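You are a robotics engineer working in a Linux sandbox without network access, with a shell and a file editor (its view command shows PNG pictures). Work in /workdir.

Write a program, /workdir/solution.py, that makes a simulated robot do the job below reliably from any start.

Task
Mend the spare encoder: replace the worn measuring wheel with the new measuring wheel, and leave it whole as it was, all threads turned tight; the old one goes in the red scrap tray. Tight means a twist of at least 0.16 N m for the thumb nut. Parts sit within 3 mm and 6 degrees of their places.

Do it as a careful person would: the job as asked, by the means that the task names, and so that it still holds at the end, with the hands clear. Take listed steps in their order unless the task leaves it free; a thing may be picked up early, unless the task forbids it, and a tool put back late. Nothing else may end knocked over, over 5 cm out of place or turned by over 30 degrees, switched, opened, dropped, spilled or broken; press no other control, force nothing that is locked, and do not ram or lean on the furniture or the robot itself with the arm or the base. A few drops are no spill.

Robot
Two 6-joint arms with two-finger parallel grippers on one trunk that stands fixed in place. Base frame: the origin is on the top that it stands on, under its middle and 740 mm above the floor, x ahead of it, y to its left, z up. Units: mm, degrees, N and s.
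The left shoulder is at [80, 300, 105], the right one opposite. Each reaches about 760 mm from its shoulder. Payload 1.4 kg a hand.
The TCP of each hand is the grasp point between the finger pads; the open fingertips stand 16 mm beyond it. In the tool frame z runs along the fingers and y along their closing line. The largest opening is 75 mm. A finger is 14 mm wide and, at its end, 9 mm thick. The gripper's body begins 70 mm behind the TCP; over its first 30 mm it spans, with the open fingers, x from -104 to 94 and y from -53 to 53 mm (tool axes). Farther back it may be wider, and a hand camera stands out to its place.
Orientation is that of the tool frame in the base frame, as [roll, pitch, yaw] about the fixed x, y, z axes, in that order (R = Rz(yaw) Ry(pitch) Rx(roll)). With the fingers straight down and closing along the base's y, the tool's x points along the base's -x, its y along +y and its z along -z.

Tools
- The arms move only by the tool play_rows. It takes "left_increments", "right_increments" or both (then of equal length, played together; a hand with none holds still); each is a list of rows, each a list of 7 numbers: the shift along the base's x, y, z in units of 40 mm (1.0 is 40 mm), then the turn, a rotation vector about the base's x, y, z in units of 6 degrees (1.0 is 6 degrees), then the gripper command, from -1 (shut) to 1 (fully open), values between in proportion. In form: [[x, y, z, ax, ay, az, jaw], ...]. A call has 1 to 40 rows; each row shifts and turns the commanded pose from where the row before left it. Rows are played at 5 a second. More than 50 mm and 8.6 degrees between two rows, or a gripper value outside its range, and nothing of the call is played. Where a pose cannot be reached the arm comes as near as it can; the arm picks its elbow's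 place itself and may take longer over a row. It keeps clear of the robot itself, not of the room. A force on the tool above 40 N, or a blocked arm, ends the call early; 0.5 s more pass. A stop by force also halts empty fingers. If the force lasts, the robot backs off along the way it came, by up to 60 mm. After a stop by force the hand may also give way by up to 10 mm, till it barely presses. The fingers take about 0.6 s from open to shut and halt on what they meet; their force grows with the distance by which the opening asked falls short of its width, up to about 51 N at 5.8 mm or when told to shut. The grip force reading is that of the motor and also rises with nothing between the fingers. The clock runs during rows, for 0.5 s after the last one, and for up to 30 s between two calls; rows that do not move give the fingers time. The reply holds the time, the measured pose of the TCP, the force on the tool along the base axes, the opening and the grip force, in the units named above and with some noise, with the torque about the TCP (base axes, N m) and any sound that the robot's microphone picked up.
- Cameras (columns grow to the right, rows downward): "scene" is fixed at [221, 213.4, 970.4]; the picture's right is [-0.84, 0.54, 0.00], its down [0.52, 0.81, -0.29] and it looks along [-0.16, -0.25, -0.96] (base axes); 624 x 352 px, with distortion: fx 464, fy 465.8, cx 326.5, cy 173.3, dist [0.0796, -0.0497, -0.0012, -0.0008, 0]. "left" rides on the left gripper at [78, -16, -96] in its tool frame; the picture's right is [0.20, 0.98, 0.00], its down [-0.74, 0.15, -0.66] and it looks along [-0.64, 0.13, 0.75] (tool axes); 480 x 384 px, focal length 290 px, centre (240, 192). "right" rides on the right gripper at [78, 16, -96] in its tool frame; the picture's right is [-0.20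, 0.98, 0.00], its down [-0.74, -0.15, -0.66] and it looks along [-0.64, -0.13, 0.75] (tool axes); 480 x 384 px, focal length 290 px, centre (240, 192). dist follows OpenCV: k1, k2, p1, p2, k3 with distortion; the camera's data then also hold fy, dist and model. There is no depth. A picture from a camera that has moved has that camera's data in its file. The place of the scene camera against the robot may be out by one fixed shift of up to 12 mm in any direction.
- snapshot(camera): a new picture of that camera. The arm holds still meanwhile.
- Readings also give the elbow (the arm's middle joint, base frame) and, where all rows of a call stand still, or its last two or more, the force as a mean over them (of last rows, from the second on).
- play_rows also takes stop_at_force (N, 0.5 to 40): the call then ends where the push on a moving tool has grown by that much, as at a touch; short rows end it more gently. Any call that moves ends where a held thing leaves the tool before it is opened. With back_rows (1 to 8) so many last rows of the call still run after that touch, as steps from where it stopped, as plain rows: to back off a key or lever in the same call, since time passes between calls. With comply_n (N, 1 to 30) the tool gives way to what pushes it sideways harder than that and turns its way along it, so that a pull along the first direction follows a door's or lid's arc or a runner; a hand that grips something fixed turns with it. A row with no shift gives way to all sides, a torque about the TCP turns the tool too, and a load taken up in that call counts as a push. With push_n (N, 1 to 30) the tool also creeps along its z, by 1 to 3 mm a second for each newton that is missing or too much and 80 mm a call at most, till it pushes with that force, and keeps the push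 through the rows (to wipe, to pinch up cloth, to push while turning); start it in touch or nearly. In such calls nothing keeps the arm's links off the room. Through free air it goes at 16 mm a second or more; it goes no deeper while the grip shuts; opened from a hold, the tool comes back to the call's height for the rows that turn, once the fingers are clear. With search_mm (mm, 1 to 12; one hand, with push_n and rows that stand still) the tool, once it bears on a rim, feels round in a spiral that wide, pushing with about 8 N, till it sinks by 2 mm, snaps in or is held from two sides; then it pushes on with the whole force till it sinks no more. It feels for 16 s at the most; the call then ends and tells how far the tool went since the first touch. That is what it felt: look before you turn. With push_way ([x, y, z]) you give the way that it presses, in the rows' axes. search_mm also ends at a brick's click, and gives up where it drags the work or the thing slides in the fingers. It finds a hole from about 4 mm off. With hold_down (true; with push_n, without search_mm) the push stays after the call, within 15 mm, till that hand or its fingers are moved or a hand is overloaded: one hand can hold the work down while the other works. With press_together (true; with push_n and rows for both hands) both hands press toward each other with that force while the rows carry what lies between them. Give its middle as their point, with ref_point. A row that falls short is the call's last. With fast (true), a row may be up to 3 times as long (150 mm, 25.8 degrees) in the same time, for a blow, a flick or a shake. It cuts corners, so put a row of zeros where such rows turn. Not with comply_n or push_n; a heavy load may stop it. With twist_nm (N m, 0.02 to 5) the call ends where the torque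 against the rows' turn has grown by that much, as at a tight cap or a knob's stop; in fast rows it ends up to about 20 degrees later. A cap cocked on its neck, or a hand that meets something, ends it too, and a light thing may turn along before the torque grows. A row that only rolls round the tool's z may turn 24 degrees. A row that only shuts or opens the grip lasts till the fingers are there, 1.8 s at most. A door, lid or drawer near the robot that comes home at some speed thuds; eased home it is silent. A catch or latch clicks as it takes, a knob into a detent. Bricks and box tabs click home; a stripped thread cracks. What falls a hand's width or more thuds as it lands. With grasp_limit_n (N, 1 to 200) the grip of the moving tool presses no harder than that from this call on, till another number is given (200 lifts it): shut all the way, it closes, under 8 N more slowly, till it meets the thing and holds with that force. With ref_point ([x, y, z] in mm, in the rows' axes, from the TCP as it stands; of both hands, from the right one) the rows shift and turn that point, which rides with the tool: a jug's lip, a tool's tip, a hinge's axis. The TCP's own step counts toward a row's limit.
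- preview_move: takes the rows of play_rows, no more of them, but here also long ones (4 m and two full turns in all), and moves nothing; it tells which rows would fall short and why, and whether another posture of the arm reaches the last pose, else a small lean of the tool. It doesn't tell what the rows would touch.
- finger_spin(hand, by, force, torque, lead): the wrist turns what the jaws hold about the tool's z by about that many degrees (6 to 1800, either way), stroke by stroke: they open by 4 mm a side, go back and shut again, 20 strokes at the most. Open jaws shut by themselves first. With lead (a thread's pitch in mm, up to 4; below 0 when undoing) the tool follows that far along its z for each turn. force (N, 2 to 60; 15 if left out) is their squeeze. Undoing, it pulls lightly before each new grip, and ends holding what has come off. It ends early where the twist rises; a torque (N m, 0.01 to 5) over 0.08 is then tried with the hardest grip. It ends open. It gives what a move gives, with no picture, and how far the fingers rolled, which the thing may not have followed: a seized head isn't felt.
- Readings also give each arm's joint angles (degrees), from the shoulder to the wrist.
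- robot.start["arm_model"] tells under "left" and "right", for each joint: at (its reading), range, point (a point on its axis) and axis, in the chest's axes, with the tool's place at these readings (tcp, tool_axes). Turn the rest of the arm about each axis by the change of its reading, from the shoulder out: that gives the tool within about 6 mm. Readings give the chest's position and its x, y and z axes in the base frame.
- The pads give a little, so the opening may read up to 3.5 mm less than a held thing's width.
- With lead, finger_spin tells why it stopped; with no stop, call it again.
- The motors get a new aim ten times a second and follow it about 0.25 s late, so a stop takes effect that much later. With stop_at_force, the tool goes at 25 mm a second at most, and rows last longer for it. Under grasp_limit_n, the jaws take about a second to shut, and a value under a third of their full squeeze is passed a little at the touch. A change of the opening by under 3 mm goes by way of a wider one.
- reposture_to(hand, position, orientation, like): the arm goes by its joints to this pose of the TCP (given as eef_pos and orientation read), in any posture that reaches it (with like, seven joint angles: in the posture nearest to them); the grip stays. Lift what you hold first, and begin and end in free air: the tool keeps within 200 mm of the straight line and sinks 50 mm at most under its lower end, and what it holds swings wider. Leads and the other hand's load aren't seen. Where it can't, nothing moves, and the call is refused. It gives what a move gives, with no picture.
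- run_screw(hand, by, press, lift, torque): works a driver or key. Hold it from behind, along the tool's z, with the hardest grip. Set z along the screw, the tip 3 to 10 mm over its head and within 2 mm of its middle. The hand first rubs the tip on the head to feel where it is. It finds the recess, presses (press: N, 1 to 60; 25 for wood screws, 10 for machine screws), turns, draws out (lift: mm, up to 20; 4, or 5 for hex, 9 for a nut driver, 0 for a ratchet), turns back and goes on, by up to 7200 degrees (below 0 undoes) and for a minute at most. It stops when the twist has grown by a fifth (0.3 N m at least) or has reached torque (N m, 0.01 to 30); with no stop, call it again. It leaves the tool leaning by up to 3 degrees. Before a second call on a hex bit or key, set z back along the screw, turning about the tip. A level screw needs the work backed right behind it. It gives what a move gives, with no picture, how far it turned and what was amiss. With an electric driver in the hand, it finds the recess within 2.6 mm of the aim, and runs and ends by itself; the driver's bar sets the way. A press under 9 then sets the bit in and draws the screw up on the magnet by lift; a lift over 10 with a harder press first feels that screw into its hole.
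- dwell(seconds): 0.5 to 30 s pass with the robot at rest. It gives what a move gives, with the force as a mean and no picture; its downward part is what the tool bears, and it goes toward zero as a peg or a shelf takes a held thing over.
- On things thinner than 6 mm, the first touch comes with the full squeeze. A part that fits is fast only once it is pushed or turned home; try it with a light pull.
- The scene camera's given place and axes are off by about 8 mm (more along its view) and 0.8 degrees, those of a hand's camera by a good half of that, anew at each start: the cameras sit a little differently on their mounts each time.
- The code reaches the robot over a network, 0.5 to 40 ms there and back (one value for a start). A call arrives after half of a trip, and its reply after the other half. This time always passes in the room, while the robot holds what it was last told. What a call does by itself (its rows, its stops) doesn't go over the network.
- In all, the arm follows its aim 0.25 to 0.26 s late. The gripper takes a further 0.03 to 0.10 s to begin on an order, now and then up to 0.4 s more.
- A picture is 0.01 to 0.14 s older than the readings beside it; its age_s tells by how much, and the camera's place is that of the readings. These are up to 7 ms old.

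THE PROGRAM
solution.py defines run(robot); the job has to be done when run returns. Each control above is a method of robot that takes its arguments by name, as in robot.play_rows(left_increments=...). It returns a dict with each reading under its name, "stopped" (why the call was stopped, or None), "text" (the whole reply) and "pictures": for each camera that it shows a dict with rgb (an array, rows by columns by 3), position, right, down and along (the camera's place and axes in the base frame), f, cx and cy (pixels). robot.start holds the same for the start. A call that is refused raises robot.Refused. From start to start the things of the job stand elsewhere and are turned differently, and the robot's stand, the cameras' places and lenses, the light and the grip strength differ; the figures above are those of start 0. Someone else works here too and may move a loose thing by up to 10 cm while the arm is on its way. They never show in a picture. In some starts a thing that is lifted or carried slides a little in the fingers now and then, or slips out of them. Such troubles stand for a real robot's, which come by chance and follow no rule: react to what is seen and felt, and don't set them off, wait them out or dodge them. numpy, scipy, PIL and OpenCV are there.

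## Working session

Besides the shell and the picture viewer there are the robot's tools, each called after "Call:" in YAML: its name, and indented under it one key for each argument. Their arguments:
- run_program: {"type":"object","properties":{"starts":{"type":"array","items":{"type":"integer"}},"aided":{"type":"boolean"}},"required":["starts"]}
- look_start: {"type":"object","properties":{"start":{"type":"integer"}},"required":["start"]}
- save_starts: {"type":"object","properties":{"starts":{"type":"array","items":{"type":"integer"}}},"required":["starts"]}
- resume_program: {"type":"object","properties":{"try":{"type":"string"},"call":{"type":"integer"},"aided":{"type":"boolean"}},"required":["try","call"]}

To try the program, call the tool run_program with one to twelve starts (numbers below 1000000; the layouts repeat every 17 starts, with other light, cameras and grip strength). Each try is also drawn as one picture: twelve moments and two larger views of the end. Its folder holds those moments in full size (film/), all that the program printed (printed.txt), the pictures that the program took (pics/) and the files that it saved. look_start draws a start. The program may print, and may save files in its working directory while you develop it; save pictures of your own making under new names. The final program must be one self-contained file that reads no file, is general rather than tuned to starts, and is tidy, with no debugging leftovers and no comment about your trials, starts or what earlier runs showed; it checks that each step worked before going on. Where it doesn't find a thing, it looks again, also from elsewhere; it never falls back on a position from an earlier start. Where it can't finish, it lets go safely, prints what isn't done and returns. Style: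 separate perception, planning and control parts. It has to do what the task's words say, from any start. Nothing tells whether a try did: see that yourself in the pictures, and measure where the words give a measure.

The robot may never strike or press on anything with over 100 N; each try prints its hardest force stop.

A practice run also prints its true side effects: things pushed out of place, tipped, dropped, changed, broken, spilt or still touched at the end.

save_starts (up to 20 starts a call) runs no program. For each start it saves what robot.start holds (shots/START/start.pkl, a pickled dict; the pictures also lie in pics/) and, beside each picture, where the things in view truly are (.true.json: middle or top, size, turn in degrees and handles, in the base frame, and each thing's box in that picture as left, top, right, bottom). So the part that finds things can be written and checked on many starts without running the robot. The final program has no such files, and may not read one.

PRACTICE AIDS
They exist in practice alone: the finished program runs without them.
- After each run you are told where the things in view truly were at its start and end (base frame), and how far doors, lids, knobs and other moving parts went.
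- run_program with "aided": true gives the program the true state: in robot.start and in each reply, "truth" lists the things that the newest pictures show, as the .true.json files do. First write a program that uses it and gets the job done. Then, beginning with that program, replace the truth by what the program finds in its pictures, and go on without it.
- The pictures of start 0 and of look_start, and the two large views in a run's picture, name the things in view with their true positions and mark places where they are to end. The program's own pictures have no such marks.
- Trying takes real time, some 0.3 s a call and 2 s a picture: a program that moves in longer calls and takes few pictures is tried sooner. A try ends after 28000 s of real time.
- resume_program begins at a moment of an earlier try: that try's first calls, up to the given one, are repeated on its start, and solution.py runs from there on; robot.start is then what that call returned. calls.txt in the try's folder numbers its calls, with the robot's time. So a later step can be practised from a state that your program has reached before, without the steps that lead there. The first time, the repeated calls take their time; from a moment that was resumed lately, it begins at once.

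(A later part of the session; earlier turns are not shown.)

Call:
run_program:
  starts: [459,460,461,462,463,464,467,468,469,470,471,472]

```text
start 459: the program ran to its end; ended at 720 s after 396 calls; force stops 0; side effects: none; picture: runs/071_start459/film.png
truly, at the start (base frame, mm): new measuring wheel middle [151.0, 184.0, 12.0], turned -57.0 degrees; clamp washer middle [130.0, 30.0, 95.0], turned -90.0 degrees; thumb nut middle [130.0, 30.0, 111.0], turned -90.0 degrees; worn measuring wheel middle [130.0, 30.0, 78.0], turned -90.0 degrees; red scrap tray top [245.0, -165.0, 4.0], turned -91.0 degrees; scrap tray middle [245.0, -165.0, 14.0], turned -91.0 degrees
truly, at the end (base frame, mm): new measuring wheel middle [130.0, 30.0, 78.0], turned -150.0 degrees; clamp washer middle [130.0, 31.0, 95.0], turned -98.0 degrees; thumb nut middle [130.0, 30.0, 111.0], turned 29.0 degrees; worn measuring wheel middle [248.0, -167.0, 16.0], turned -112.0 degrees; red scrap tray top [245.0, -165.0, 4.0], turned -91.0 degrees; scrap tray middle [245.0, -165.0, 14.0], turned -91.0 degrees
Done: the new wheel is on, the thumb nut is tight and the worn wheel is in the tray.

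start 460: the program ran to its end; ended at 681 s after 400 calls; force stops 0; side effects: none; picture: runs/071_start460/film.png
truly, at the start (base frame, mm): new measuring wheel middle [198.0, 184.0, 12.0], turned -65.0 degrees; clamp washer middle [130.0, 30.0, 95.0], turned -90.0 degrees; thumb nut middle [130.0, 30.0, 111.0], turned -90.0 degrees; worn measuring wheel middle [130.0, 30.0, 78.0], turned -90.0 degrees; red scrap tray top [190.0, -190.0, 4.0], turned -103.0 degrees; scrap tray middle [190.0, -190.0, 14.0], turned -103.0 degrees
truly, at the end (base frame, mm): new measuring wheel middle [130.0, 30.0, 78.0], turned -30.0 degrees; clamp washer middle [129.0, 30.0, 95.0], turned -99.0 degrees; thumb nut middle [130.0, 30.0, 111.0], turned 25.0 degrees; worn measuring wheel middle [199.0, -200.0, 16.0], turned -155.0 degrees; red scrap tray top [190.0, -190.0, 4.0], turned -103.0 degrees; scrap tray middle [190.0, -190.0, 14.0], turned -103.0 degrees
Done: the new wheel is on, the thumb nut is tight and the worn wheel is in the tray.

start 461: the program ran to its end; ended at 679 s after 394 calls; force stops 0; side effects: none; picture: runs/071_start461/film.png
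truly, at the start (base frame, mm): new measuring wheel middle [172.0, 182.0, 12.0], turned -63.0 degrees; thumb nut middle [130.0, 30.0, 111.0], turned -90.0 degrees; worn measuring wheel middle [130.0, 30.0, 78.0], turned -90.0 degrees; red scrap tray top [228.0, -104.0, 4.0], turned -117.0 degrees; scrap tray middle [228.0, -104.0, 14.0], turned -117.0 degrees
truly, at the end (base frame, mm): new measuring wheel middle [130.0, 30.0, 78.0], turned -29.0 degrees; clamp washer middle [129.0, 30.0, 95.0], turned -100.0 degrees; thumb nut middle [130.0, 30.0, 111.0], turned 25.0 degrees; worn measuring wheel middle [230.0, -104.0, 16.0], turned -101.0 degrees; red scrap tray top [228.0, -104.0, 4.0], turned -117.0 degrees; scrap tray middle [228.0, -104.0, 14.0], turned -117.0 degrees
Done: the new wheel is on, the thumb nut is tight and the worn wheel is in the tray.

start 462: the program ran to its end; ended at 714 s after 379 calls; force stops 0; side effects: none; picture: runs/071_start462/film.png
truly, at the start (base frame, mm): new measuring wheel middle [-1.0, 140.0, 12.0], turned -55.0 degrees; thumb nut middle [130.0, 30.0, 111.0], turned -90.0 degrees; worn measuring wheel middle [130.0, 30.0, 78.0], turned -90.0 degrees; red scrap tray top [108.0, -138.0, 4.0], turned -98.0 degrees; scrap tray middle [108.0, -138.0, 14.0], turned -98.0 degrees
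truly, at the end (base frame, mm): new measuring wheel middle [130.0, 30.0, 78.0], turned 90.0 degrees; clamp washer middle [130.0, 31.0, 95.0], turned -97.0 degrees; thumb nut middle [130.0, 30.0, 111.0], turned 30.0 degrees; worn measuring wheel middle [114.0, -142.0, 16.0], turned -123.0 degrees; red scrap tray top [108.0, -138.0, 4.0], turned -98.0 degrees; scrap tray middle [108.0, -138.0, 14.0], turned -98.0 degrees
Done: the new wheel is on, the thumb nut is tight and the worn wheel is in the tray.

start 463: the program ran to its end; ended at 715 s after 383 calls; force stops 0; side effects: none; picture: runs/071_start463/film.png
truly, at the start (base frame, mm): new measuring wheel middle [203.0, 171.0, 12.0], turned -40.0 degrees; thumb nut middle [130.0, 30.0, 111.0], turned -90.0 degrees; worn measuring wheel middle [130.0, 30.0, 78.0], turned -90.0 degrees; red scrap tray top [207.0, -195.0, 4.0], turned -101.0 degrees; scrap tray middle [207.0, -195.0, 14.0], turned -101.0 degrees
truly, at the end (base frame, mm): new measuring wheel middle [130.0, 30.0, 78.0], turned -29.0 degrees; clamp washer middle [130.0, 31.0, 95.0], turned -101.0 degrees; thumb nut middle [130.0, 30.0, 111.0], turned 25.0 degrees; worn measuring wheel middle [208.0, -200.0, 16.0], turned -144.0 degrees; red scrap tray top [207.0, -195.0, 4.0], turned -101.0 degrees; scrap tray middle [207.0, -195.0, 14.0], turned -101.0 degrees
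Done: the new wheel is on, the thumb nut is tight and the worn wheel is in the tray.

start 464: the program ran to its end; ended at 660 s after 397 calls; force stops 0; side effects: none; picture: runs/071_start464/film.png
truly, at the start (base frame, mm): new measuring wheel middle [142.0, 167.0, 12.0], turned -43.0 degrees; thumb nut middle [130.0, 30.0, 111.0], turned -90.0 degrees; worn measuring wheel middle [130.0, 30.0, 78.0], turned -90.0 degrees; red scrap tray top [239.0, -124.0, 4.0], turned -70.0 degrees; scrap tray middle [239.0, -124.0, 14.0], turned -70.0 degrees
truly, at the end (base frame, mm): new measuring wheel middle [130.0, 30.0, 78.0], turned -92.0 degrees; clamp washer middle [131.0, 30.0, 95.0], turned -98.0 degrees; thumb nut middle [130.0, 30.0, 111.0], turned 24.0 degrees; worn measuring wheel middle [243.0, -122.0, 16.0], turned -106.0 degrees; red scrap tray top [239.0, -124.0, 4.0], turned -70.0 degrees; scrap tray middle [239.0, -124.0, 14.0], turned -70.0 degrees
Done: the new wheel is on, the thumb nut is tight and the worn wheel is in the tray.

start 467: the program ran to its end; ended at 681 s after 409 calls; force stops 0; side effects: none; picture: runs/071_start467/film.png
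truly, at the start (base frame, mm): new measuring wheel middle [25.0, 147.0, 12.0], turned -57.0 degrees; clamp washer middle [130.0, 30.0, 95.0], turned -90.0 degrees; thumb nut middle [130.0, 30.0, 111.0], turned -90.0 degrees; worn measuring wheel middle [130.0, 30.0, 78.0], turned -90.0 degrees; red scrap tray top [245.0, -125.0, 4.0], turned -105.0 degrees; scrap tray middle [245.0, -125.0, 14.0], turned -105.0 degrees
truly, at the end (base frame, mm): new measuring wheel middle [130.0, 30.0, 78.0], turned 91.0 degrees; clamp washer middle [130.0, 29.0, 95.0], turned -99.0 degrees; thumb nut middle [130.0, 30.0, 111.0], turned 12.0 degrees; worn measuring wheel middle [246.0, -128.0, 16.0], turned -107.0 degrees; red scrap tray top [245.0, -125.0, 4.0], turned -105.0 degrees; scrap tray middle [245.0, -125.0, 14.0], turned -105.0 degrees
Done: the new wheel is on, the thumb nut is tight and the worn wheel is in the tray.

start 468: the program ran to its end; ended at 704 s after 422 calls; force stops 0; side effects: none; picture: runs/071_start468/film.png
truly, at the start (base frame, mm): new measuring wheel middle [191.0, 211.0, 12.0], turned -37.0 degrees; thumb nut middle [130.0, 30.0, 111.0], turned -90.0 degrees; worn measuring wheel middle [130.0, 30.0, 78.0], turned -90.0 degrees; red scrap tray top [222.0, -174.0, 4.0], turned -104.0 degrees; scrap tray middle [222.0, -174.0, 14.0], turned -104.0 degrees
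truly, at the end (base frame, mm): new measuring wheel middle [130.0, 30.0, 78.0], turned 28.0 degrees; clamp washer middle [130.0, 29.0, 95.0], turned -83.0 degrees; thumb nut middle [130.0, 30.0, 111.0], turned 8.0 degrees; worn measuring wheel middle [224.0, -176.0, 16.0], turned -114.0 degrees; red scrap tray top [222.0, -174.0, 4.0], turned -104.0 degrees; scrap tray middle [222.0, -174.0, 14.0], turned -104.0 degrees
Setback: the washer slipped out of the fingers.
Done: the new wheel is on, the thumb nut is tight and the worn wheel is in the tray.

start 469: the program ran to its end; ended at 665 s after 970 calls; force stops 0; side effects: none; picture: runs/071_start469/film.png
truly, at the start (base frame, mm): new measuring wheel middle [165.0, 234.0, 12.0], turned -79.0 degrees; thumb nut middle [130.0, 30.0, 111.0], turned -90.0 degrees; worn measuring wheel middle [130.0, 30.0, 78.0], turned -90.0 degrees; red scrap tray top [239.0, -118.0, 4.0], turned -91.0 degrees; scrap tray middle [239.0, -118.0, 14.0], turned -91.0 degrees
truly, at the end (base frame, mm): new measuring wheel middle [165.0, 234.0, 12.0], turned -79.0 degrees; clamp washer middle [267.0, 63.0, 5.0], turned -73.0 degrees; thumb nut middle [306.0, 128.0, 11.0], turned -4.0 degrees; worn measuring wheel middle [218.0, -171.0, 16.0], turned 91.0 degrees; red scrap tray top [236.0, -137.0, 4.0], turned -91.0 degrees; scrap tray middle [236.0, -137.0, 14.0], turned -91.0 degrees
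Setback: the worn wheel slipped out of the fingers.
Setback: the worn wheel is not where it was.
Setback: the worn wheel is not where it was.
Setback: the worn wheel is not where it was.
Setback: the worn wheel is not where it was.
Setback: the worn wheel is not where it was.
Setback: the worn wheel is not in the tray.
Setback: the fingers did not get down to the worn wheel.
Setback: the fingers did not get down to the worn wheel.
Setback: the fingers did not get down to the worn wheel.
Setback: the fingers did not get down to the worn wheel.
Setback: the worn wheel had first to be drawn out of a corner.
Stopped: it failed 12 times.  Not done: scrap the worn wheel; fit the new wheel; refit the washer; tighten the thumb nut

start 470: the program ran to its end; ended at 752 s after 437 calls; force stops 0; side effects: none; picture: runs/071_start470/film.png
truly, at the start (base frame, mm): new measuring wheel middle [217.0, 192.0, 12.0], turned -105.0 degrees; thumb nut middle [130.0, 30.0, 111.0], turned -90.0 degrees; worn measuring wheel middle [130.0, 30.0, 78.0], turned -90.0 degrees; red scrap tray top [222.0, -135.0, 4.0], turned -84.0 degrees; scrap tray middle [222.0, -135.0, 14.0], turned -84.0 degrees
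truly, at the end (base frame, mm): new measuring wheel middle [130.0, 30.0, 78.0], turned -91.0 degrees; clamp washer middle [130.0, 29.0, 95.0], turned -95.0 degrees; thumb nut middle [130.0, 30.0, 111.0], turned 26.0 degrees; worn measuring wheel middle [226.0, -137.0, 16.0], turned -141.0 degrees; red scrap tray top [222.0, -134.0, 4.0], turned -84.0 degrees; scrap tray middle [222.0, -134.0, 14.0], turned -84.0 degrees
Setback: the worn wheel slipped out of the fingers.
Setback: the thumb nut is not where it was.
Done: the new wheel is on, the thumb nut is tight and the worn wheel is in the tray.

start 471: the program ran to its end; ended at 702 s after 435 calls; force stops 0; side effects: none; picture: runs/071_start471/film.png
truly, at the start (base frame, mm): new measuring wheel middle [38.0, 120.0, 12.0], turned -104.0 degrees; thumb nut middle [130.0, 30.0, 111.0], turned -90.0 degrees; worn measuring wheel middle [130.0, 30.0, 78.0], turned -90.0 degrees; red scrap tray top [198.0, -120.0, 4.0], turned -71.0 degrees; scrap tray middle [198.0, -120.0, 14.0], turned -71.0 degrees
truly, at the end (base frame, mm): new measuring wheel middle [130.0, 30.0, 78.0], turned -153.0 degrees; clamp washer middle [130.0, 30.0, 95.0], turned -105.0 degrees; thumb nut middle [130.0, 30.0, 111.0], turned -18.0 degrees; worn measuring wheel middle [201.0, -119.0, 16.0], turned -98.0 degrees; red scrap tray top [198.0, -120.0, 4.0], turned -71.0 degrees; scrap tray middle [198.0, -120.0, 14.0], turned -71.0 degrees
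Done: the new wheel is on, the thumb nut is tight and the worn wheel is in the tray.

start 472: the program ran to its end; ended at 679 s after 460 calls; force stops 0; side effects: none; picture: runs/071_start472/film.png
truly, at the start (base frame, mm): new measuring wheel middle [14.0, 150.0, 12.0], turned -34.0 degrees; thumb nut middle [130.0, 30.0, 111.0], turned -90.0 degrees; worn measuring wheel middle [130.0, 30.0, 78.0], turned -90.0 degrees; red scrap tray top [229.0, -109.0, 4.0], turned -109.0 degrees; scrap tray middle [229.0, -109.0, 14.0], turned -109.0 degrees
truly, at the end (base frame, mm): new measuring wheel middle [130.0, 30.0, 78.0], turned 90.0 degrees; clamp washer middle [131.0, 30.0, 95.0], turned -99.0 degrees; thumb nut middle [130.0, 30.0, 111.0], turned -1.0 degrees; worn measuring wheel middle [232.0, -106.0, 16.0], turned -100.0 degrees; red scrap tray top [229.0, -109.0, 4.0], turned -109.0 degrees; scrap tray middle [229.0, -109.0, 14.0], turned -109.0 degrees
Done: the new wheel is on, the thumb nut is tight and the worn wheel is in the tray.
```

```bash
cd /workdir && grep -n "^##" runs/071_start469/trace.txt | grep -v "rise\|nut at\|## gap\|mount\|bore in" | cut -c1-190 | sed -n 14,150p
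```

```text
181:## set down [284.8  70.   -2.1] 0
195:## fix [ 9.5 23.3 -0.5  2.2 -0.1 -2.8] 1.0 82
201:## fix [ 9.1 23.5 -1.3  2.2 -0.5 -2.7] 0.98 122
205:## miss [-0.3  0.3  0.   0.2  0.3  0.1] 0.0
209:## hover right [ 259.1 -108.    33.4] heading 0 lean 8 rank 0
211:## Setback: the worn wheel slipped out of the fingers.
218:## fix [18.7 15.2 -3.5  0.7 -0.4  1.3] 0.93 63
219:## spindle worn wheel [ 0.6  0.3  3.8 -0.9 -1.7  0. ] 0.2 9
223:## spot worn wheel [259.6 138.    0. ] 0.45
225:## hover left [259.6 138.  118.2] heading 0 lean 0 rank 0
228:## spot worn wheel [230.  164.7   0. ] 0.52
230:## hover left [230.  164.7 118.2] heading 0 lean 0 rank 0
233:## spot worn wheel [321.4 147.5   0. ] 0.51
235:## hover left [230.  164.7 118.2] heading -45 lean 0 rank 0
238:## spot worn wheel [322.3 147.5   0. ] 0.53
239:## lying worn wheel [(-19, 178, 111), (-23, 120, -44), (-23, 152, 39), (-23, 151, -44), (-25, 151, -4), (-25, 150, -93), (-28, 81, -149)] [244.3 129.7   2. ] [np.float64(0.06)]
240:## spot worn wheel [322.3 147.5   0. ] 0.53
241:## Setback: the worn wheel is not where it was.
280:## hover right [300.7 108.9 109.6] heading 0 lean 22 rank 35
283:## spot worn wheel [321.5 138.5   0. ] 0.55
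313:## hover right [278.8 126.8 109.6] heading -49 lean 22 rank 28
316:## spot worn wheel [316.3 140.    0. ] 0.57
317:## lying worn wheel [(-15, 151, -13), (-17, 128, 23), (-17, 145, 111), (-18, 154, -176), (-18, 88, 106), (-18, 145, -64), (-19, 95, -5)] [306.6 128.9  -7.7] [np.float64(0.17)]
318:## spot worn wheel [303.2 148.    0. ] 0.39
319:## Setback: the worn wheel is not where it was.
323:## hover left [303.2 148.  118.2] heading 0 lean 0 rank 0
326:## spot worn wheel [251.2  45.3   0. ] 0.58
328:## hover left [303.2 148.  118.2] heading -45 lean 0 rank 0
331:## spot worn wheel [333.6 154.4   0. ] 0.41
332:## lying worn wheel [(-16, 171, -108), (-16, 88, -36), (-16, 154, 38), (-16, 121, -12), (-17, 125, -42), (-17, 144, 179), (-17, 120, -119)] [307.3 145.4  -5.2] [np.float64(0.13)]
333:## spot worn wheel [333.6 154.4   0. ] 0.41
334:## Setback: the worn wheel is not where it was.
338:## hover left [333.6 154.4 118.2] heading 0 lean 0 rank 0
341:## spot worn wheel [330.8 156.    0. ] 0.4
343:## hover left [330.8 156.  118.2] heading -45 lean 0 rank 0
346:## spot worn wheel [333.6 154.4   0. ] 0.43
347:## lying worn wheel [(-10, 114, 45), (-11, 171, 172), (-13, 160, 90), (-13, 154, -117), (-14, 122, -139), (-14, 159, 28), (-14, 163, -165)] [308.2 159.8  -4.4] [np.float64(0.25)]
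348:## spot worn wheel [342. 137.   0.] 0.39
349:## Setback: the worn wheel is not where it was.
384:## hover right [318.7  99.4 109.6] heading 0 lean 22 rank 31
387:## spot worn wheel None 0.32
413:## hover right [298.9 126.9 109.6] heading -49 lean 22 rank 24
416:## spot worn wheel None 0.35
417:## lying worn wheel [(-14, 162, 119), (-15, 156, -18), (-16, 160, 50), (-16, 150, -176), (-16, 90, 103), (-16, 130, 12), (-17, 88, 8)] [313.5 124.3  -6.1] [np.float64(0.18)]
418:## spot worn wheel None 0.35
419:## Setback: the worn wheel is not where it was.
426:## fix [18.6 15.2 -4.   0.7 -0.3  1.4] 0.91 67
427:## spindle worn wheel [-0.3  0.6 -2.6 -0.3  2.2  0. ] 0.3 13
431:## spot worn wheel [268.2  47.8   0. ] 0.32
491:## hover right [268.2  47.8 118.2] heading 45 lean 0 rank 6
494:## spot worn wheel None 0.33
595:## hover right [268.2  47.8 118.2] heading 90 lean 0 rank 8
598:## spot worn wheel [169.8   6.2   0. ] 0.44
599:## lying worn wheel [(34, 170, -37), (34, 170, -41), (30, 180, -73), (29, 178, -118), (28, 172, 28), (14, 130, 103), (5, 141, 62)] [237.9  30.6  -0.6] [np.float64(0.73)]
600:## lying worn wheel [(72, 174, -52), (71, 174, -52), (66, 175, -55), (66, 175, -63), (63, 175, -36), (5, 141, 109), (-9, 159, -81)] [233.8  33.9  -6.6] [np.float64(0.76)]
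758:## hover right [235.6  32.9  21.2] heading -94 lean -12 rank 11
761:## table worn wheel [232.   31.5  -1.9] 176 -116 0.6 25
875:## hover right [233.8  30.5  25.9] heading -94 lean -12 rank 8
877:## modelled gap worn wheel 9.4
882:## table worn wheel [232.8  32.1  -1.4] 177 62 0.61 27
886:## miss [-0.9 -0.1 -0.4 -0.3 -0.1  0.3] 0.0
899:## hover right [ 261.9 -105.1   31.7] heading 0 lean -12 rank 0
902:## spot scrap tray [ 247. -106.    0.] 0.76
904:## hover right [ 248.8 -104.    31.7] heading 0 lean -12 rank 0
907:## spot scrap tray [ 246.9 -122.7    0. ] 0.67
909:## hover right [ 248.8 -120.8   31.7] heading 0 lean -12 rank 0
912:## spot scrap tray [ 237.9 -119.4    0. ] 0.51
924:## set down [ 239.  -119.     4.8] 180
933:## table worn wheel [ 235.4 -121.4    8.5] 179 73 0.72 35
934:## spot scrap tray [263.3 -50.8   0. ] 0.59
935:## Setback: the worn wheel is not in the tray.
939:## hover right [ 235.4 -121.4  126.7] heading 0 lean 0 rank 0
942:## spot worn wheel [ 241.9 -117.9    0. ] 0.5
944:## hover right [ 241.9 -117.9  118.2] heading -45 lean 0 rank 0
947:## spot worn wheel [ 242.7 -122.5    0. ] 0.59
948:## lying worn wheel [(41, 179, 69), (41, 179, 66), (41, 180, -15), (41, 180, 41), (41, 179, 37), (40, 179, 62), (26, 123, 39)] [ 236.5 -121.8    5.3] [np.float64(0.78)]
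949:## lying worn wheel [(80, 180, -39), (80, 180, -59), (79, 180, -38), (79, 180, -58), (79, 180, -38), (79, 180, -49), (37, 136, 7)] [ 233.8 -120.4    5.6] [np.float64(0.75)]
951:## hover right [ 233.5 -120.8   33.6] heading 13 lean 3 rank 0
954:## table worn wheel [ 237.2 -121.     4.4] 178 -127 0.74 37
956:## hover right [ 237.  -121.5   32.4] heading 14 lean 3 rank 0
958:## modelled gap worn wheel 11.3
963:## table worn wheel [ 238.2 -121.     3.5] 178 -134 0.7 34
967:## miss [ -0.1   0.1 -10.2  -0.1  -0.1   0.2] 10.1
973:## Setback: the fingers did not get down to the worn wheel.
978:## hover right [ 238.2 -121.   121.7] heading 0 lean 0 rank 0
981:## spot worn wheel [ 242.7 -117.8    0. ] 0.51
983:## hover right [ 242.7 -117.8  118.2] heading -45 lean 0 rank 0
986:## spot worn wheel [ 240. -122.    0.] 0.58
987:## lying worn wheel [(40, 179, 32), (40, 178, 33), (39, 179, 41), (39, 178, 51), (38, 179, 55), (38, 179, 47), (26, 122, 38)] [ 236.5 -121.5    4.8] [np.float64(0.77)]
988:## lying worn wheel [(80, 179, -27), (80, 179, -21), (79, 179, -12), (78, 179, -17), (78, 179, -25), (78, 179, -24), (36, 138, 8)] [ 233.7 -120.2    5.4] [np.float64(0.77)]
990:## hover right [ 235.6 -117.    32.6] heading 13 lean -22 rank 0
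993:## table worn wheel [ 236.6 -121.2   10.9] 180 -88 0.74 37
995:## hover right [ 238.5 -118.    38.2] heading 13 lean -22 rank 0
997:## modelled gap worn wheel 10.7
1003:## table worn wheel [ 237.9 -120.8    8.7] 178 100 0.79 41
1007:## miss [  0.7   0.4 -11.2   0.1  -0.1   0. ] 10.4
1011:## Setback: the fingers did not get down to the worn wheel.
1016:## hover right [ 237.9 -120.8  126.9] heading 0 lean 0 rank 0
1019:## spot worn wheel [ 239.6 -119.9    0. ] 0.49
1021:## hover right [ 239.6 -119.9  118.2] heading -45 lean 0 rank 0
1024:## spot worn wheel [ 240.5 -123.1    0. ] 0.59
1025:## lying worn wheel [(36, 179, 17), (36, 179, -2), (36, 179, 55), (36, 179, 4), (35, 179, -13), (34, 179, 40), (25, 126, 39)] [ 234.8 -123.3    4.9] [np.float64(0.73)]
1026:## lying worn wheel [(78, 180, -4), (77, 180, -19), (77, 180, -59), (77, 180, -40), (76, 180, -61), (76, 180, 10), (61, 179, -56)] [ 232.2 -121.5    5.3] [np.float64(0.79)]
1028:## hover right [ 231.  -126.1   32.2] heading 28 lean 28 rank 0
1031:## table worn wheel [ 237.  -120.8   -0.4] 179 -90 0.57 37
1033:## hover right [ 235.8 -125.4   26.4] heading 29 lean 28 rank 0
1035:## modelled gap worn wheel 12.5
1040:## table worn wheel [ 236.2 -119.4   -1. ] 179 -76 0.56 35
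1043:## miss [ -2.   -2.3 -12.5  -1.    0.3  -0.4] 7.4
1049:## Setback: the fingers did not get down to the worn wheel.
1054:## hover right [ 236.2 -119.4  117.2] heading 0 lean 0 rank 0
1057:## spot worn wheel [ 241.  -115.4    0. ] 0.51
1059:## hover right [ 241.  -115.4  118.2] heading -45 lean 0 rank 0
1062:## spot worn wheel [ 240.  -120.1    0. ] 0.58
1063:## lying worn wheel [(35, 179, -64), (35, 179, 36), (34, 179, 55), (34, 179, 82), (34, 179, -69), (34, 179, 33), (28, 128, 25)] [ 235.1 -120.     6.1] [np.float64(0.71)]
1064:## lying worn wheel [(77, 180, -47), (76, 180, -79), (76, 179, -77), (76, 180, -35), (76, 180, -57), (76, 180, -75), (49, 137, 7)] [ 232.7 -118.8    5.5] [np.float64(0.8)]
1066:## hover right [ 232.5 -119.3   33.5] heading 12 lean 3 rank 0
1069:## table worn wheel [ 235.9 -119.     4.6] 178 -124 0.71 35
1071:## hover right [ 235.7 -119.4   32.5] heading 13 lean 3 rank 0
1073:## modelled gap worn wheel 11.2
1078:## table worn wheel [ 237.1 -118.5    3.5] 178 -121 0.7 34
1082:## miss [  0.4   0.3 -10.8  -0.   -0.1   0.1] 11.1
1088:## Setback: the fingers did not get down to the worn wheel.
1093:## hover right [ 237.1 -118.5  121.7] heading 0 lean 0 rank 0
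1096:## spot worn wheel [ 240.9 -115.6    0. ] 0.51
1098:## hover right [ 240.9 -115.6  118.2] heading -45 lean 0 rank 0
1101:## spot worn wheel [ 240.4 -120.2    0. ] 0.58
1102:## lying worn wheel [(37, 178, 70), (36, 179, 36), (36, 179, 72), (36, 179, 73), (36, 178, 51), (35, 178, 47), (26, 124, 39)] [ 235.6 -119.4    4.5] [np.float64(0.74)]
1103:## lying worn wheel [(78, 179, -113), (77, 180, -108), (77, 180, -157), (76, 180, -164), (76, 180, -159), (76, 180, -146), (32, 149, -43)] [ 232.5 -118.6    5.7] [np.float64(0.79)]
1105:## hover right [ 229.1 -120.8   47.6] heading -15 lean -10 rank 0
1108:## table worn wheel [ 230.9 -119.     9.1] 178 -135 0.65 25
1118:## hooked [-0.4 -1.3  5.  -0.3  0.3  0. ] 6.7 [-0. -1.  0.]
1134:## Setback: the worn wheel had first to be drawn out of a corner.
1135:## Stopped: it failed 12 times.  Not done: scrap the worn wheel; fit the new wheel; refit the washer; tighten the thumb nut
1139:## real time 747
```

View /workdir/runs/071_start469/film.png

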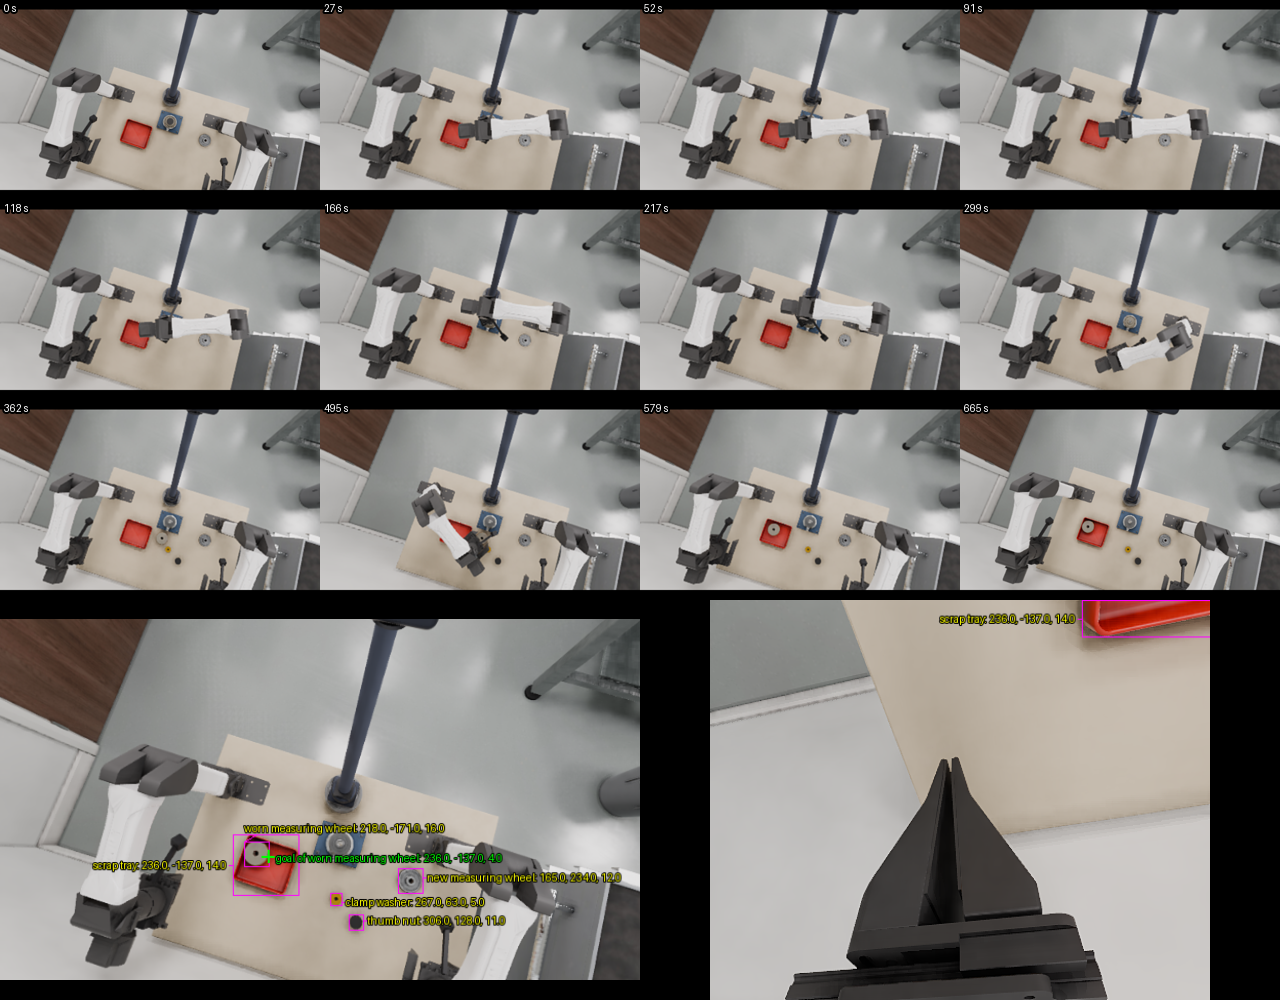

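```bash
cd /workdir && for s in 459 460 467 468 471 472; do echo $s $(grep "## final" runs/071_start$s/trace.txt); done; cat dev/frames.py
```

```text
459 ## final 17 stopped in row 13 (left hand): the torque grew by the amount asked; the commanded pose is now the measured one 19.508320734295125
460 ## final 16 stopped in row 15 (left hand): the torque grew by the amount asked; the commanded pose is now the measured one 24.49072019946533
467 ## final 17 stopped in row 10 (left hand): the torque grew by the amount asked; the commanded pose is now the measured one 12.717813221471715
468 ## final 17 stopped in row 10 (left hand): the torque grew by the amount asked; the commanded pose is now the measured one 11.991947759482215
471 ## final 17 stopped in row 9 (left hand): the torque grew by the amount asked; the commanded pose is now the measured one 10.045351081585494
472 ## final 17 stopped in row 11 (left hand): the torque grew by the amount asked; the commanded pose is now the measured one 14.582472720458128
import sys, pickle, numpy as np, cv2
log = pickle.load(open(f'runs/{sys.argv[1]}/log.pkl', 'rb')); ims = []
for n in map(int, sys.argv[2:]):
    name, k, o = log[n]; im = cv2.resize(np.ascontiguousarray(o['pictures'][k['camera']]['rgb']), (600, 480), interpolation=cv2.INTER_CUBIC)
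    cv2.putText(im, str(n), (5, 22), 0, 0.7, (255, 0, 0), 2); ims.append(im)
while len(ims) > 2 and len(ims) % 2: ims.append(ims[0] * 0)
cv2.imwrite('dev/v.png', np.vstack([np.hstack(ims[i:i + 2]) for i in range(0, len(ims), 2)])[:, :, ::-1])
```

```bash
cd /workdir && sed -n '205,242p;895,936p' runs/071_start469/trace.txt | grep -v preview | cut -c1-210; cat src/d_table.py
```

```text
## miss [-0.3  0.3  0.   0.2  0.3  0.1] 0.0
168 grip<grasp<lift_off<take<scrap<persist t323.8 r d[0. 0. 0. 0. 0. 0.] p[139.6, 19.2, 96.7] o[-179.5, 5.8, -117.4] F[0.3, 0.0, 2.9] Mz-0.05 w20.6 g51.9 
169 rise<lift_clear<lift_off<take<scrap<persist t326.6 r d[ 0.  0. 63.  0.  0.  0.] p[140.1, 17.1, 155.4] o[-179.5, 5.6, -117.4] F[-2.3, -5.4, -4.5] Mz0.0 w20.6 g52.2 
## hover right [ 259.1 -108.    33.4] heading 0 lean 8 rank 0
171 travel<travel<hover<hover_with_load<put_in_tray< t329.3 r d[ 109.2 -149.4  -36.     0.8    0.6  -14.9] p[241.9, -109.5, 122.7] o[-179.7, 5.0, -130.4] F[-1.4, -2.5, -3.4] Mz0.01 w0.0 g40.6 stopped in row 11 
## Setback: the worn wheel slipped out of the fingers.
172 grip<withdraw<free_hand<persist t330.4 r d[0. 0. 0. 0. 0. 0.] p[242.0, -109.2, 122.8] o[-179.7, 5.0, -130.4] F[-1.9, -3.2, -1.8] Mz0.03 w15.9 g0.1 
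174 travel<travel<go_to_rest<persist t333.2 r d[  72.8 -196.     4.5   -4.9    7.2  -46.8] p[313.9, -302.9, 126.8] o[179.9, -3.9, -177.1] F[-2.7, -0.6, -2.7] Mz-0.04 w15.9 g0.2 
176 travel<travel<go<visit_encoder<locate<persist t337.1 l d[-175.4 -265.5   33.    -2.1  -11.8  -60.4] p[138.0, 30.1, 151.1] o[-179.2, 13.9, 118.5] F[-0.2, 4.2, -2.3] Mz-0.03 w44.4 g0.2 
177 look<sight_encoder<visit_encoder<locate<persist left 
## fix [18.7 15.2 -3.5  0.7 -0.4  1.3] 0.93 63
## spindle worn wheel [ 0.6  0.3  3.8 -0.9 -1.7  0. ] 0.2 9
179 travel<travel<go_to_rest<wide_views<search<locat t343.9 l d[176.3 264.9 -33.6   1.7  12.6  60.2] p[312.3, 293.6, 119.1] o[179.9, 1.5, 178.6] F[-3.9, -0.8, -2.9] Mz0.06 w44.4 g0.1 
180 scene_view<wide_views<search<locate<persist scene 
## spot worn wheel [259.6 138.    0. ] 0.45
## hover left [259.6 138.  118.2] heading 0 lean 0 rank 0
182 travel<travel<hover<study<reach_for_loose<take_f t347.2 l d[ -65.5 -171.2   -8.8    0.7   -0.7  -44.4] p[250.1, 122.8, 112.1] o[179.9, 2.9, 135.0] F[2.4, 1.1, 1.1] Mz-0.01 w74.7 g0.1 
183 look<study<reach_for_loose<take_from_table<take< left 
## spot worn wheel [230.  164.7   0. ] 0.52
## hover left [230.  164.7 118.2] heading 0 lean 0 rank 0
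185 travel<travel<hover<study<reach_for_loose<take_f t349.0 l d[-29.6  26.7   0.    0.   -0.   -0.5] p[222.7, 148.2, 109.6] o[179.7, 2.5, 134.2] F[4.4, -3.8, 1.8] Mz0.08 w74.7 g0.0 
186 look<study<reach_for_loose<take_from_table<take< left 
## spot worn wheel [321.4 147.5   0. ] 0.51
## hover left [230.  164.7 118.2] heading -45 lean 0 rank 0
188 travel<travel<hover<study<reach_for_loose<take_f t351.8 l d[  0.   -0.    0.    0.4  -0.9 -45. ] p[222.5, 148.3, 109.9] o[178.7, 2.3, 89.6] F[2.1, -0.8, 0.6] Mz0.02 w74.7 g0.1 
189 look<study<reach_for_loose<take_from_table<take< left 
## spot worn wheel [322.3 147.5   0. ] 0.53
## lying worn wheel [(-19, 178, 111), (-23, 120, -44), (-23, 152, 39), (-23, 151, -44), (-25, 151, -4), (-25, 150, -93), (-28, 81, -149)] [244.3 129.7   2. ] [np.float64(0.06)]
## spot worn wheel [322.3 147.5   0. ] 0.53
## Setback: the worn wheel is not where it was.
## hover right [ 261.9 -105.1   31.7] heading 0 lean -12 rank 0
804 travel<travel<hover<hover_with_load<put_in_tray< t503.2 r d[  28.1 -133.6   61.4    2.5    2.5   75.3] p[254.3, -122.1, 114.8] o[179.6, -14.3, -132.7] F[0.6, -1.3, -0.8] Mz-0.02 w60.7 g52.3 
805 look<put_in_tray<scrap<persist right 
## spot scrap tray [ 247. -106.    0.] 0.76
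## hover right [ 248.8 -104.    31.7] heading 0 lean -12 rank 0
807 travel<travel<hover<hover_with_load<put_in_tray< t504.7 r d[-13.1   1.1   0.    0.   -0.    2.3] p[241.2, -123.0, 115.4] o[179.6, -14.9, -130.6] F[3.3, 2.7, 0.4] Mz-0.05 w60.7 g51.9 
808 look<put_in_tray<scrap<persist right 
## spot scrap tray [ 246.9 -122.7    0. ] 0.67
## hover right [ 248.8 -120.8   31.7] heading 0 lean -12 rank 0
810 travel<travel<hover<hover_with_load<put_in_tray< t506.1 r d[ -0.  -16.8   0.   -0.    0.   -2.8] p[239.0, -139.4, 115.9] o[179.6, -15.0, -132.9] F[2.2, 3.2, 0.5] Mz-0.06 w60.7 g51.9 
811 look<put_in_tray<scrap<persist right 
## spot scrap tray [ 237.9 -119.4    0. ] 0.51
812 _steer<lower<set_down<put_in_tray<scrap<persist t507.1 r d[ -5.8  -1.1 -15.    0.1  -0.4   0. ] p[234.1, -142.2, 101.3] o[179.8, -14.5, -132.8] F[5.9, 4.5, 0.6] Mz0.06 w60.7 g52.1 
813 _steer<lower<set_down<put_in_tray<scrap<persist t507.9 r d[ -2.4   0.9 -15.   -0.1  -0.   -0.1] p[232.3, -142.1, 88.7] o[179.8, -14.4, -132.8] F[2.8, 1.2, 0.6] Mz0.05 w60.7 g51.4 
814 _steer<lower<set_down<put_in_tray<scrap<persist t508.6 r d[ -1.1   0.8 -15.   -0.1   0.   -0.1] p[231.6, -140.3, 76.7] o[179.9, -13.8, -132.8] F[0.6, 0.4, 1.5] Mz0.07 w60.7 g52.1 
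815 _steer<lower<set_down<put_in_tray<scrap<persist t509.4 r d[ -0.6  -0.5 -15.   -0.4   0.4  -0.1] p[230.3, -141.4, 60.9] o[-180.0, -14.6, -133.2] F[-2.0, -2.2, -0.7] Mz0.04 w60.7 g51.7 
816 _steer<lower<set_down<put_in_tray<scrap<persist t510.1 r d[ 0.3  0.3 -7.9  0.1  0.   0.2] p[230.8, -140.0, 53.5] o[179.9, -14.3, -133.1] F[1.1, 0.1, 2.2] Mz0.01 w60.7 g51.9 
817 _steer<lower<set_down<put_in_tray<scrap<persist t510.9 r d[-0.1 -0.7 -5.  -0.1  0.1  0.1] p[230.8, -140.8, 49.1] o[180.0, -14.3, -133.1] F[2.2, 1.4, 2.1] Mz-0.06 w60.7 g51.3 
818 _steer<lower<set_down<put_in_tray<scrap<persist t511.7 r d[-0.1 -0.1 -5.  -0.1  0.2  0.1] p[230.4, -140.5, 43.4] o[179.9, -14.4, -133.1] F[-2.5, -3.1, 0.5] Mz-0.11 w60.7 g52.2 
819 _steer<lower<set_down<put_in_tray<scrap<persist t512.5 r d[ 0.2 -0.3 -5.  -0.1  0.1  0.1] p[231.5, -140.6, 38.8] o[179.9, -14.6, -133.1] F[0.4, 0.7, 1.0] Mz-0.06 w60.7 g51.6 
820 _steer<lower<set_down<put_in_tray<scrap<persist t513.2 r d[-0.6 -0.3 -5.   0.  -0.   0.1] p[230.7, -140.6, 34.5] o[179.9, -14.6, -133.0] F[-0.6, -1.7, 2.2] Mz0.0 w60.7 g51.5 
821 _steer<lower<set_down<put_in_tray<scrap<persist t514.0 r d[ 0.  -0.3 -5.   0.  -0.   0. ] p[231.4, -140.8, 34.3] o[179.9, -14.5, -133.1] F[0.9, 1.3, 6.6] Mz-0.06 w60.7 g52.3 
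822 _steer<lower<set_down<put_in_tray<scrap<persist t514.7 r d[ 0.  0. -5.  0.  0.  0.] p[231.8, -140.6, 33.9] o[179.9, -14.4, -133.2] F[2.2, 2.7, 7.8] Mz-0.05 w60.7 g51.7 
## set down [ 239.  -119.     4.8] 180
823 relax<ease_off<set_down<put_in_tray<scrap<persis t515.5 r d[ 0.   0.  10.4  0.   0.   0. ] p[231.0, -141.2, 34.7] o[179.9, -14.6, -133.1] F[0.4, 1.3, 1.4] Mz-0.02 w60.7 g51.6 
824 ease_off<set_down<put_in_tray<scrap<persist t516.2 r d[0.  0.  1.5 0.  0.  0. ] p[231.0, -141.1, 34.7] o[179.9, -14.6, -133.1] F[-0.5, 0.4, 0.1] Mz-0.05 w60.7 g51.1 
825 ease_off<set_down<put_in_tray<scrap<persist t517.0 r d[0.  0.  1.5 0.  0.  0. ] p[230.9, -141.1, 34.8] o[179.9, -14.6, -133.1] F[-0.4, 0.6, 0.8] Mz-0.03 w60.7 g51.8 
826 ease_off<set_down<put_in_tray<scrap<persist t517.7 r d[0.  0.  1.5 0.  0.  0. ] p[230.6, -141.4, 35.1] o[179.9, -14.8, -133.1] F[-0.9, -1.0, -1.2] Mz-0.04 w60.7 g51.7 
827 ease_off<set_down<put_in_tray<scrap<persist t518.5 r d[0.  0.  1.5 0.  0.  0. ] p[230.0, -142.1, 35.4] o[179.8, -15.0, -133.1] F[-1.4, -1.0, -1.6] Mz-0.07 w60.7 g51.5 
828 grip<release<set_down<put_in_tray<scrap<persist t519.6 r d[0. 0. 0. 0. 0. 0.] p[229.8, -141.9, 35.4] o[179.8, -15.0, -132.9] F[0.2, 1.6, -0.6] Mz-0.09 w74.5 g0.2 
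829 rise<set_down<put_in_tray<scrap<persist t521.0 r d[ 0.   0.  37.8  0.   0.   0. ] p[227.9, -144.4, 70.6] o[179.7, -15.9, -132.8] F[-0.9, -1.0, -2.9] Mz-0.03 w74.5 g0.1 
830 look<sight_on_table<put_in_tray<scrap<persist right 
## table worn wheel [ 235.4 -121.4    8.5] 179 73 0.72 35
## spot scrap tray [263.3 -50.8   0. ] 0.59
## Setback: the worn wheel is not in the tray.


# =====================================================================================
# Perception: searching the table top by colour, with any camera
# =====================================================================================

class TopView:
    """A picture redrawn as a map of a level plane, its colours taken relative to the table's."""
    CELL = 2.0
    GRID = np.stack(np.meshgrid(np.arange(-90, 500, CELL), np.arange(-420, 420, CELL), indexing="ij"), -1)

    def __init__(self, picture, camera, height):
        points = carry(inverse(camera), np.dstack([self.GRID, np.full(self.GRID.shape[:2], height)]))
        pixels = picture.project(points).astype(np.float32)
        steep = np.linalg.norm(self.GRID - camera[:2, 3], axis=-1) < 1.7 * (camera[2, 3] - height)
        self.known = picture.shows(pixels) & (points[..., 2] > 0) & steep
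        rgb = cv2.remap(picture.rgb, pixels[..., 0], pixels[..., 1], cv2.INTER_LINEAR) + 8
        middle = self.known & (np.abs(self.GRID - (170, 0)) < (200, 330)).all(-1)
        samples = rgb[middle] if middle.any() else rgb.reshape(-1, 3)
        table = np.median(samples[samples.sum(1) >= np.median(samples.sum(1))], 0)
        self.tints, self.fixtures_show = np.log(rgb / table), picture.backdrop is None
        if not self.fixtures_show:
            self._wipe_fixtures(TopView(picture.backdrop, camera, height))
        red, green, blue = self.tints.transpose(2, 0, 1)
        self.light, self.redness, self.blueness, self.goldness = np.exp(green), red - green, blue - red, green - blue

    def _wipe_fixtures(self, earlier):
        """Give the table's colour to all that an earlier view shows alike."""
        alike = np.abs(cv2.blur(self.tints - earlier.tints, (3, 3))).max(-1) < 0.15
        self.tints[alike & earlier.known & ~earlier.table_coloured(0.8, 0.03)] = 0

    def likeness(self, colour):
        """For each cell, from 0 to 1, how well it has this colour."""
        def between(values, low, high):
            return np.clip((values - low) / (high - low), 0, 1)

        plain = between(self.redness, 0.4, 0.2) * between(self.blueness, 0.45, 0.3) * between(self.goldness, 0.6, 0.3)
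        lit = between(self.light, 0.3, 0.45)
        return {"red": between(self.redness, 0.4, 0.7),
                "blue": between(self.blueness, 0.25, 0.45) * between(self.redness, -0.08, -0.2),
                "brass": between(self.goldness, 0.25, 0.55) * between(self.redness, 0.7, 0.45),
                "black": between(self.light, 0.6, 0.4) * plain,
                "steel": between(self.blueness, 0.03, 0.11) * plain * lit,
                "dull": between(self.light, 0.9, 0.7) * plain * between(self.light, 0.15, 0.3)}[colour]

    def table_coloured(self, least_light, tint):
        untinted = (np.abs(self.blueness) < tint) & (np.abs(self.redness) < tint + 0.02)
        return self.known & (self.light > least_light) & untinted

    def room(self):
        """For each cell, how far the table round it is seen to be bare."""
        bare = cv2.medianBlur(np.pad(self.table_coloured(0.6, 0.08).astype(np.uint8), 3), 5)
        return cv2.distanceTransform(bare, cv2.DIST_L2, 5)[3:-3, 3:-3] * self.CELL

    def _mean(self, values, window):
        """Mean over the known cells of a window round each cell, and the share of it that is known."""
        window = window.astype(np.float32) / window.sum()
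        total, known = (cv2.filter2D((layer * self.known).astype(np.float32), -1, window,
                                     borderType=cv2.BORDER_CONSTANT) for layer in (values, 1.0))
        return total / np.maximum(known, 0.05), known

    def _offsets(self, reach):
        cells = np.arange(-int(reach / self.CELL), int(reach / self.CELL) + 1) * self.CELL
        return np.stack(np.meshgrid(cells, cells, indexing="ij"), -1)

    def _patch_score(self, likeness, patch, border):
        inside, seen = self._mean(likeness, patch)
        return (inside - 1.5 * self._mean(likeness, border)[0]) * np.clip(seen / 0.6, 0, 1)

    def _peak(self, score, radius):
        peak = self.GRID[np.unravel_index(score.argmax(), score.shape)]
        top = (score > 0.95 * score.max()) & (np.linalg.norm(self.GRID - peak, axis=-1) < radius)
        return np.r_[self.GRID[top].mean(0), 0.0]

    def spot(self, thing, weight):
        """The place that looks most like this thing lying on the table, or None."""
        spread = np.linalg.norm(self._offsets(1.5 * thing.radius + 8), axis=-1)
        border = (spread > 1.25 * thing.radius + 2) & (spread < 1.5 * thing.radius + 8)
        score = self._patch_score(self.likeness(thing.colour), spread < 0.9 * thing.radius, border) * weight
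        if thing is not TRAY:
            ground = self.table_coloured(0.35, 0.08) | (self.likeness("red") + self.likeness("blue") > 0.5)
            score *= np.clip((np.prod(self._mean(ground, border), axis=0) - 0.15) / 0.2, 0, 1)
        self.best = float(score.max())  # DEBUG
        return self._peak(score, thing.radius) if score.max() > (0.35 if self.fixtures_show else 0.2) else None

    def robot_place(self, feet):
        """Where the base frame lies on this map, judged by the grey inner ends of the arms' foot plates."""
        offsets, total = self._offsets(50), 0.0
        for foot in feet:
            inward = -np.sign(foot[1])
            beyond = np.maximum(np.abs(offsets[..., 0]) - FOOT_PLATE_HALF[0], inward * offsets[..., 1])
            near_end = inward * offsets[..., 1] > -24
            score = self._patch_score(self.likeness("dull"), near_end & (beyond < 0) & (beyond > -10),
                                      near_end & (beyond > 0) & (beyond < 10))
            end = (foot[:2] + (0, inward * FOOT_PLATE_HALF[1]) + self._offsets(40) - self.GRID[0, 0]) / self.CELL
            total = total + map_coordinates(score.clip(0), np.moveaxis(end, -1, 0), order=1)
        print("robot", round(total.max(), 2))  # DEBUG
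        return np.r_[self._offsets(40)[total > 0.95 * total.max()].mean(0), 0.0] if total.max() > 0.5 else np.zeros(3)

    def plate(self):
        """Pose of the encoder's blue plate, or None."""
        offsets, blue, scores = self._offsets(100), self.likeness("blue"), {}
        for angle in range(-90, 90, 2):
            beyond = (np.abs(offsets @ pose(turn=(0, 0, angle))[:2, :2]) - PLATE_HALF).max(-1)
            patch = (beyond < 0) & (np.linalg.norm(offsets, axis=-1) > 45)
            scores[angle] = self._patch_score(blue, patch, (beyond > 0) & (beyond < 12))
        angle = max(scores, key=lambda angle: scores[angle].max())
        return pose(self._peak(scores[angle], 10), (0, 0, angle)) if scores[angle].max() > 0.35 else None
```

```bash
cd /workdir && python3 dev/frames.py 071_start469 177 180 183 805 811 830; grep -n "spot scrap\|spot new\|encoder" runs/071_start469/trace.txt | grep "##" | head -5
```

```text
6:## encoder [149.7  43.7   0. ] [20. 14.  0.]
7:## spot scrap tray [ 260. -107.    0.] 0.92
8:## spot new wheel [185. 245.   0.] 0.88
902:## spot scrap tray [ 247. -106.    0.] 0.76
907:## spot scrap tray [ 246.9 -122.7    0. ] 0.67
```

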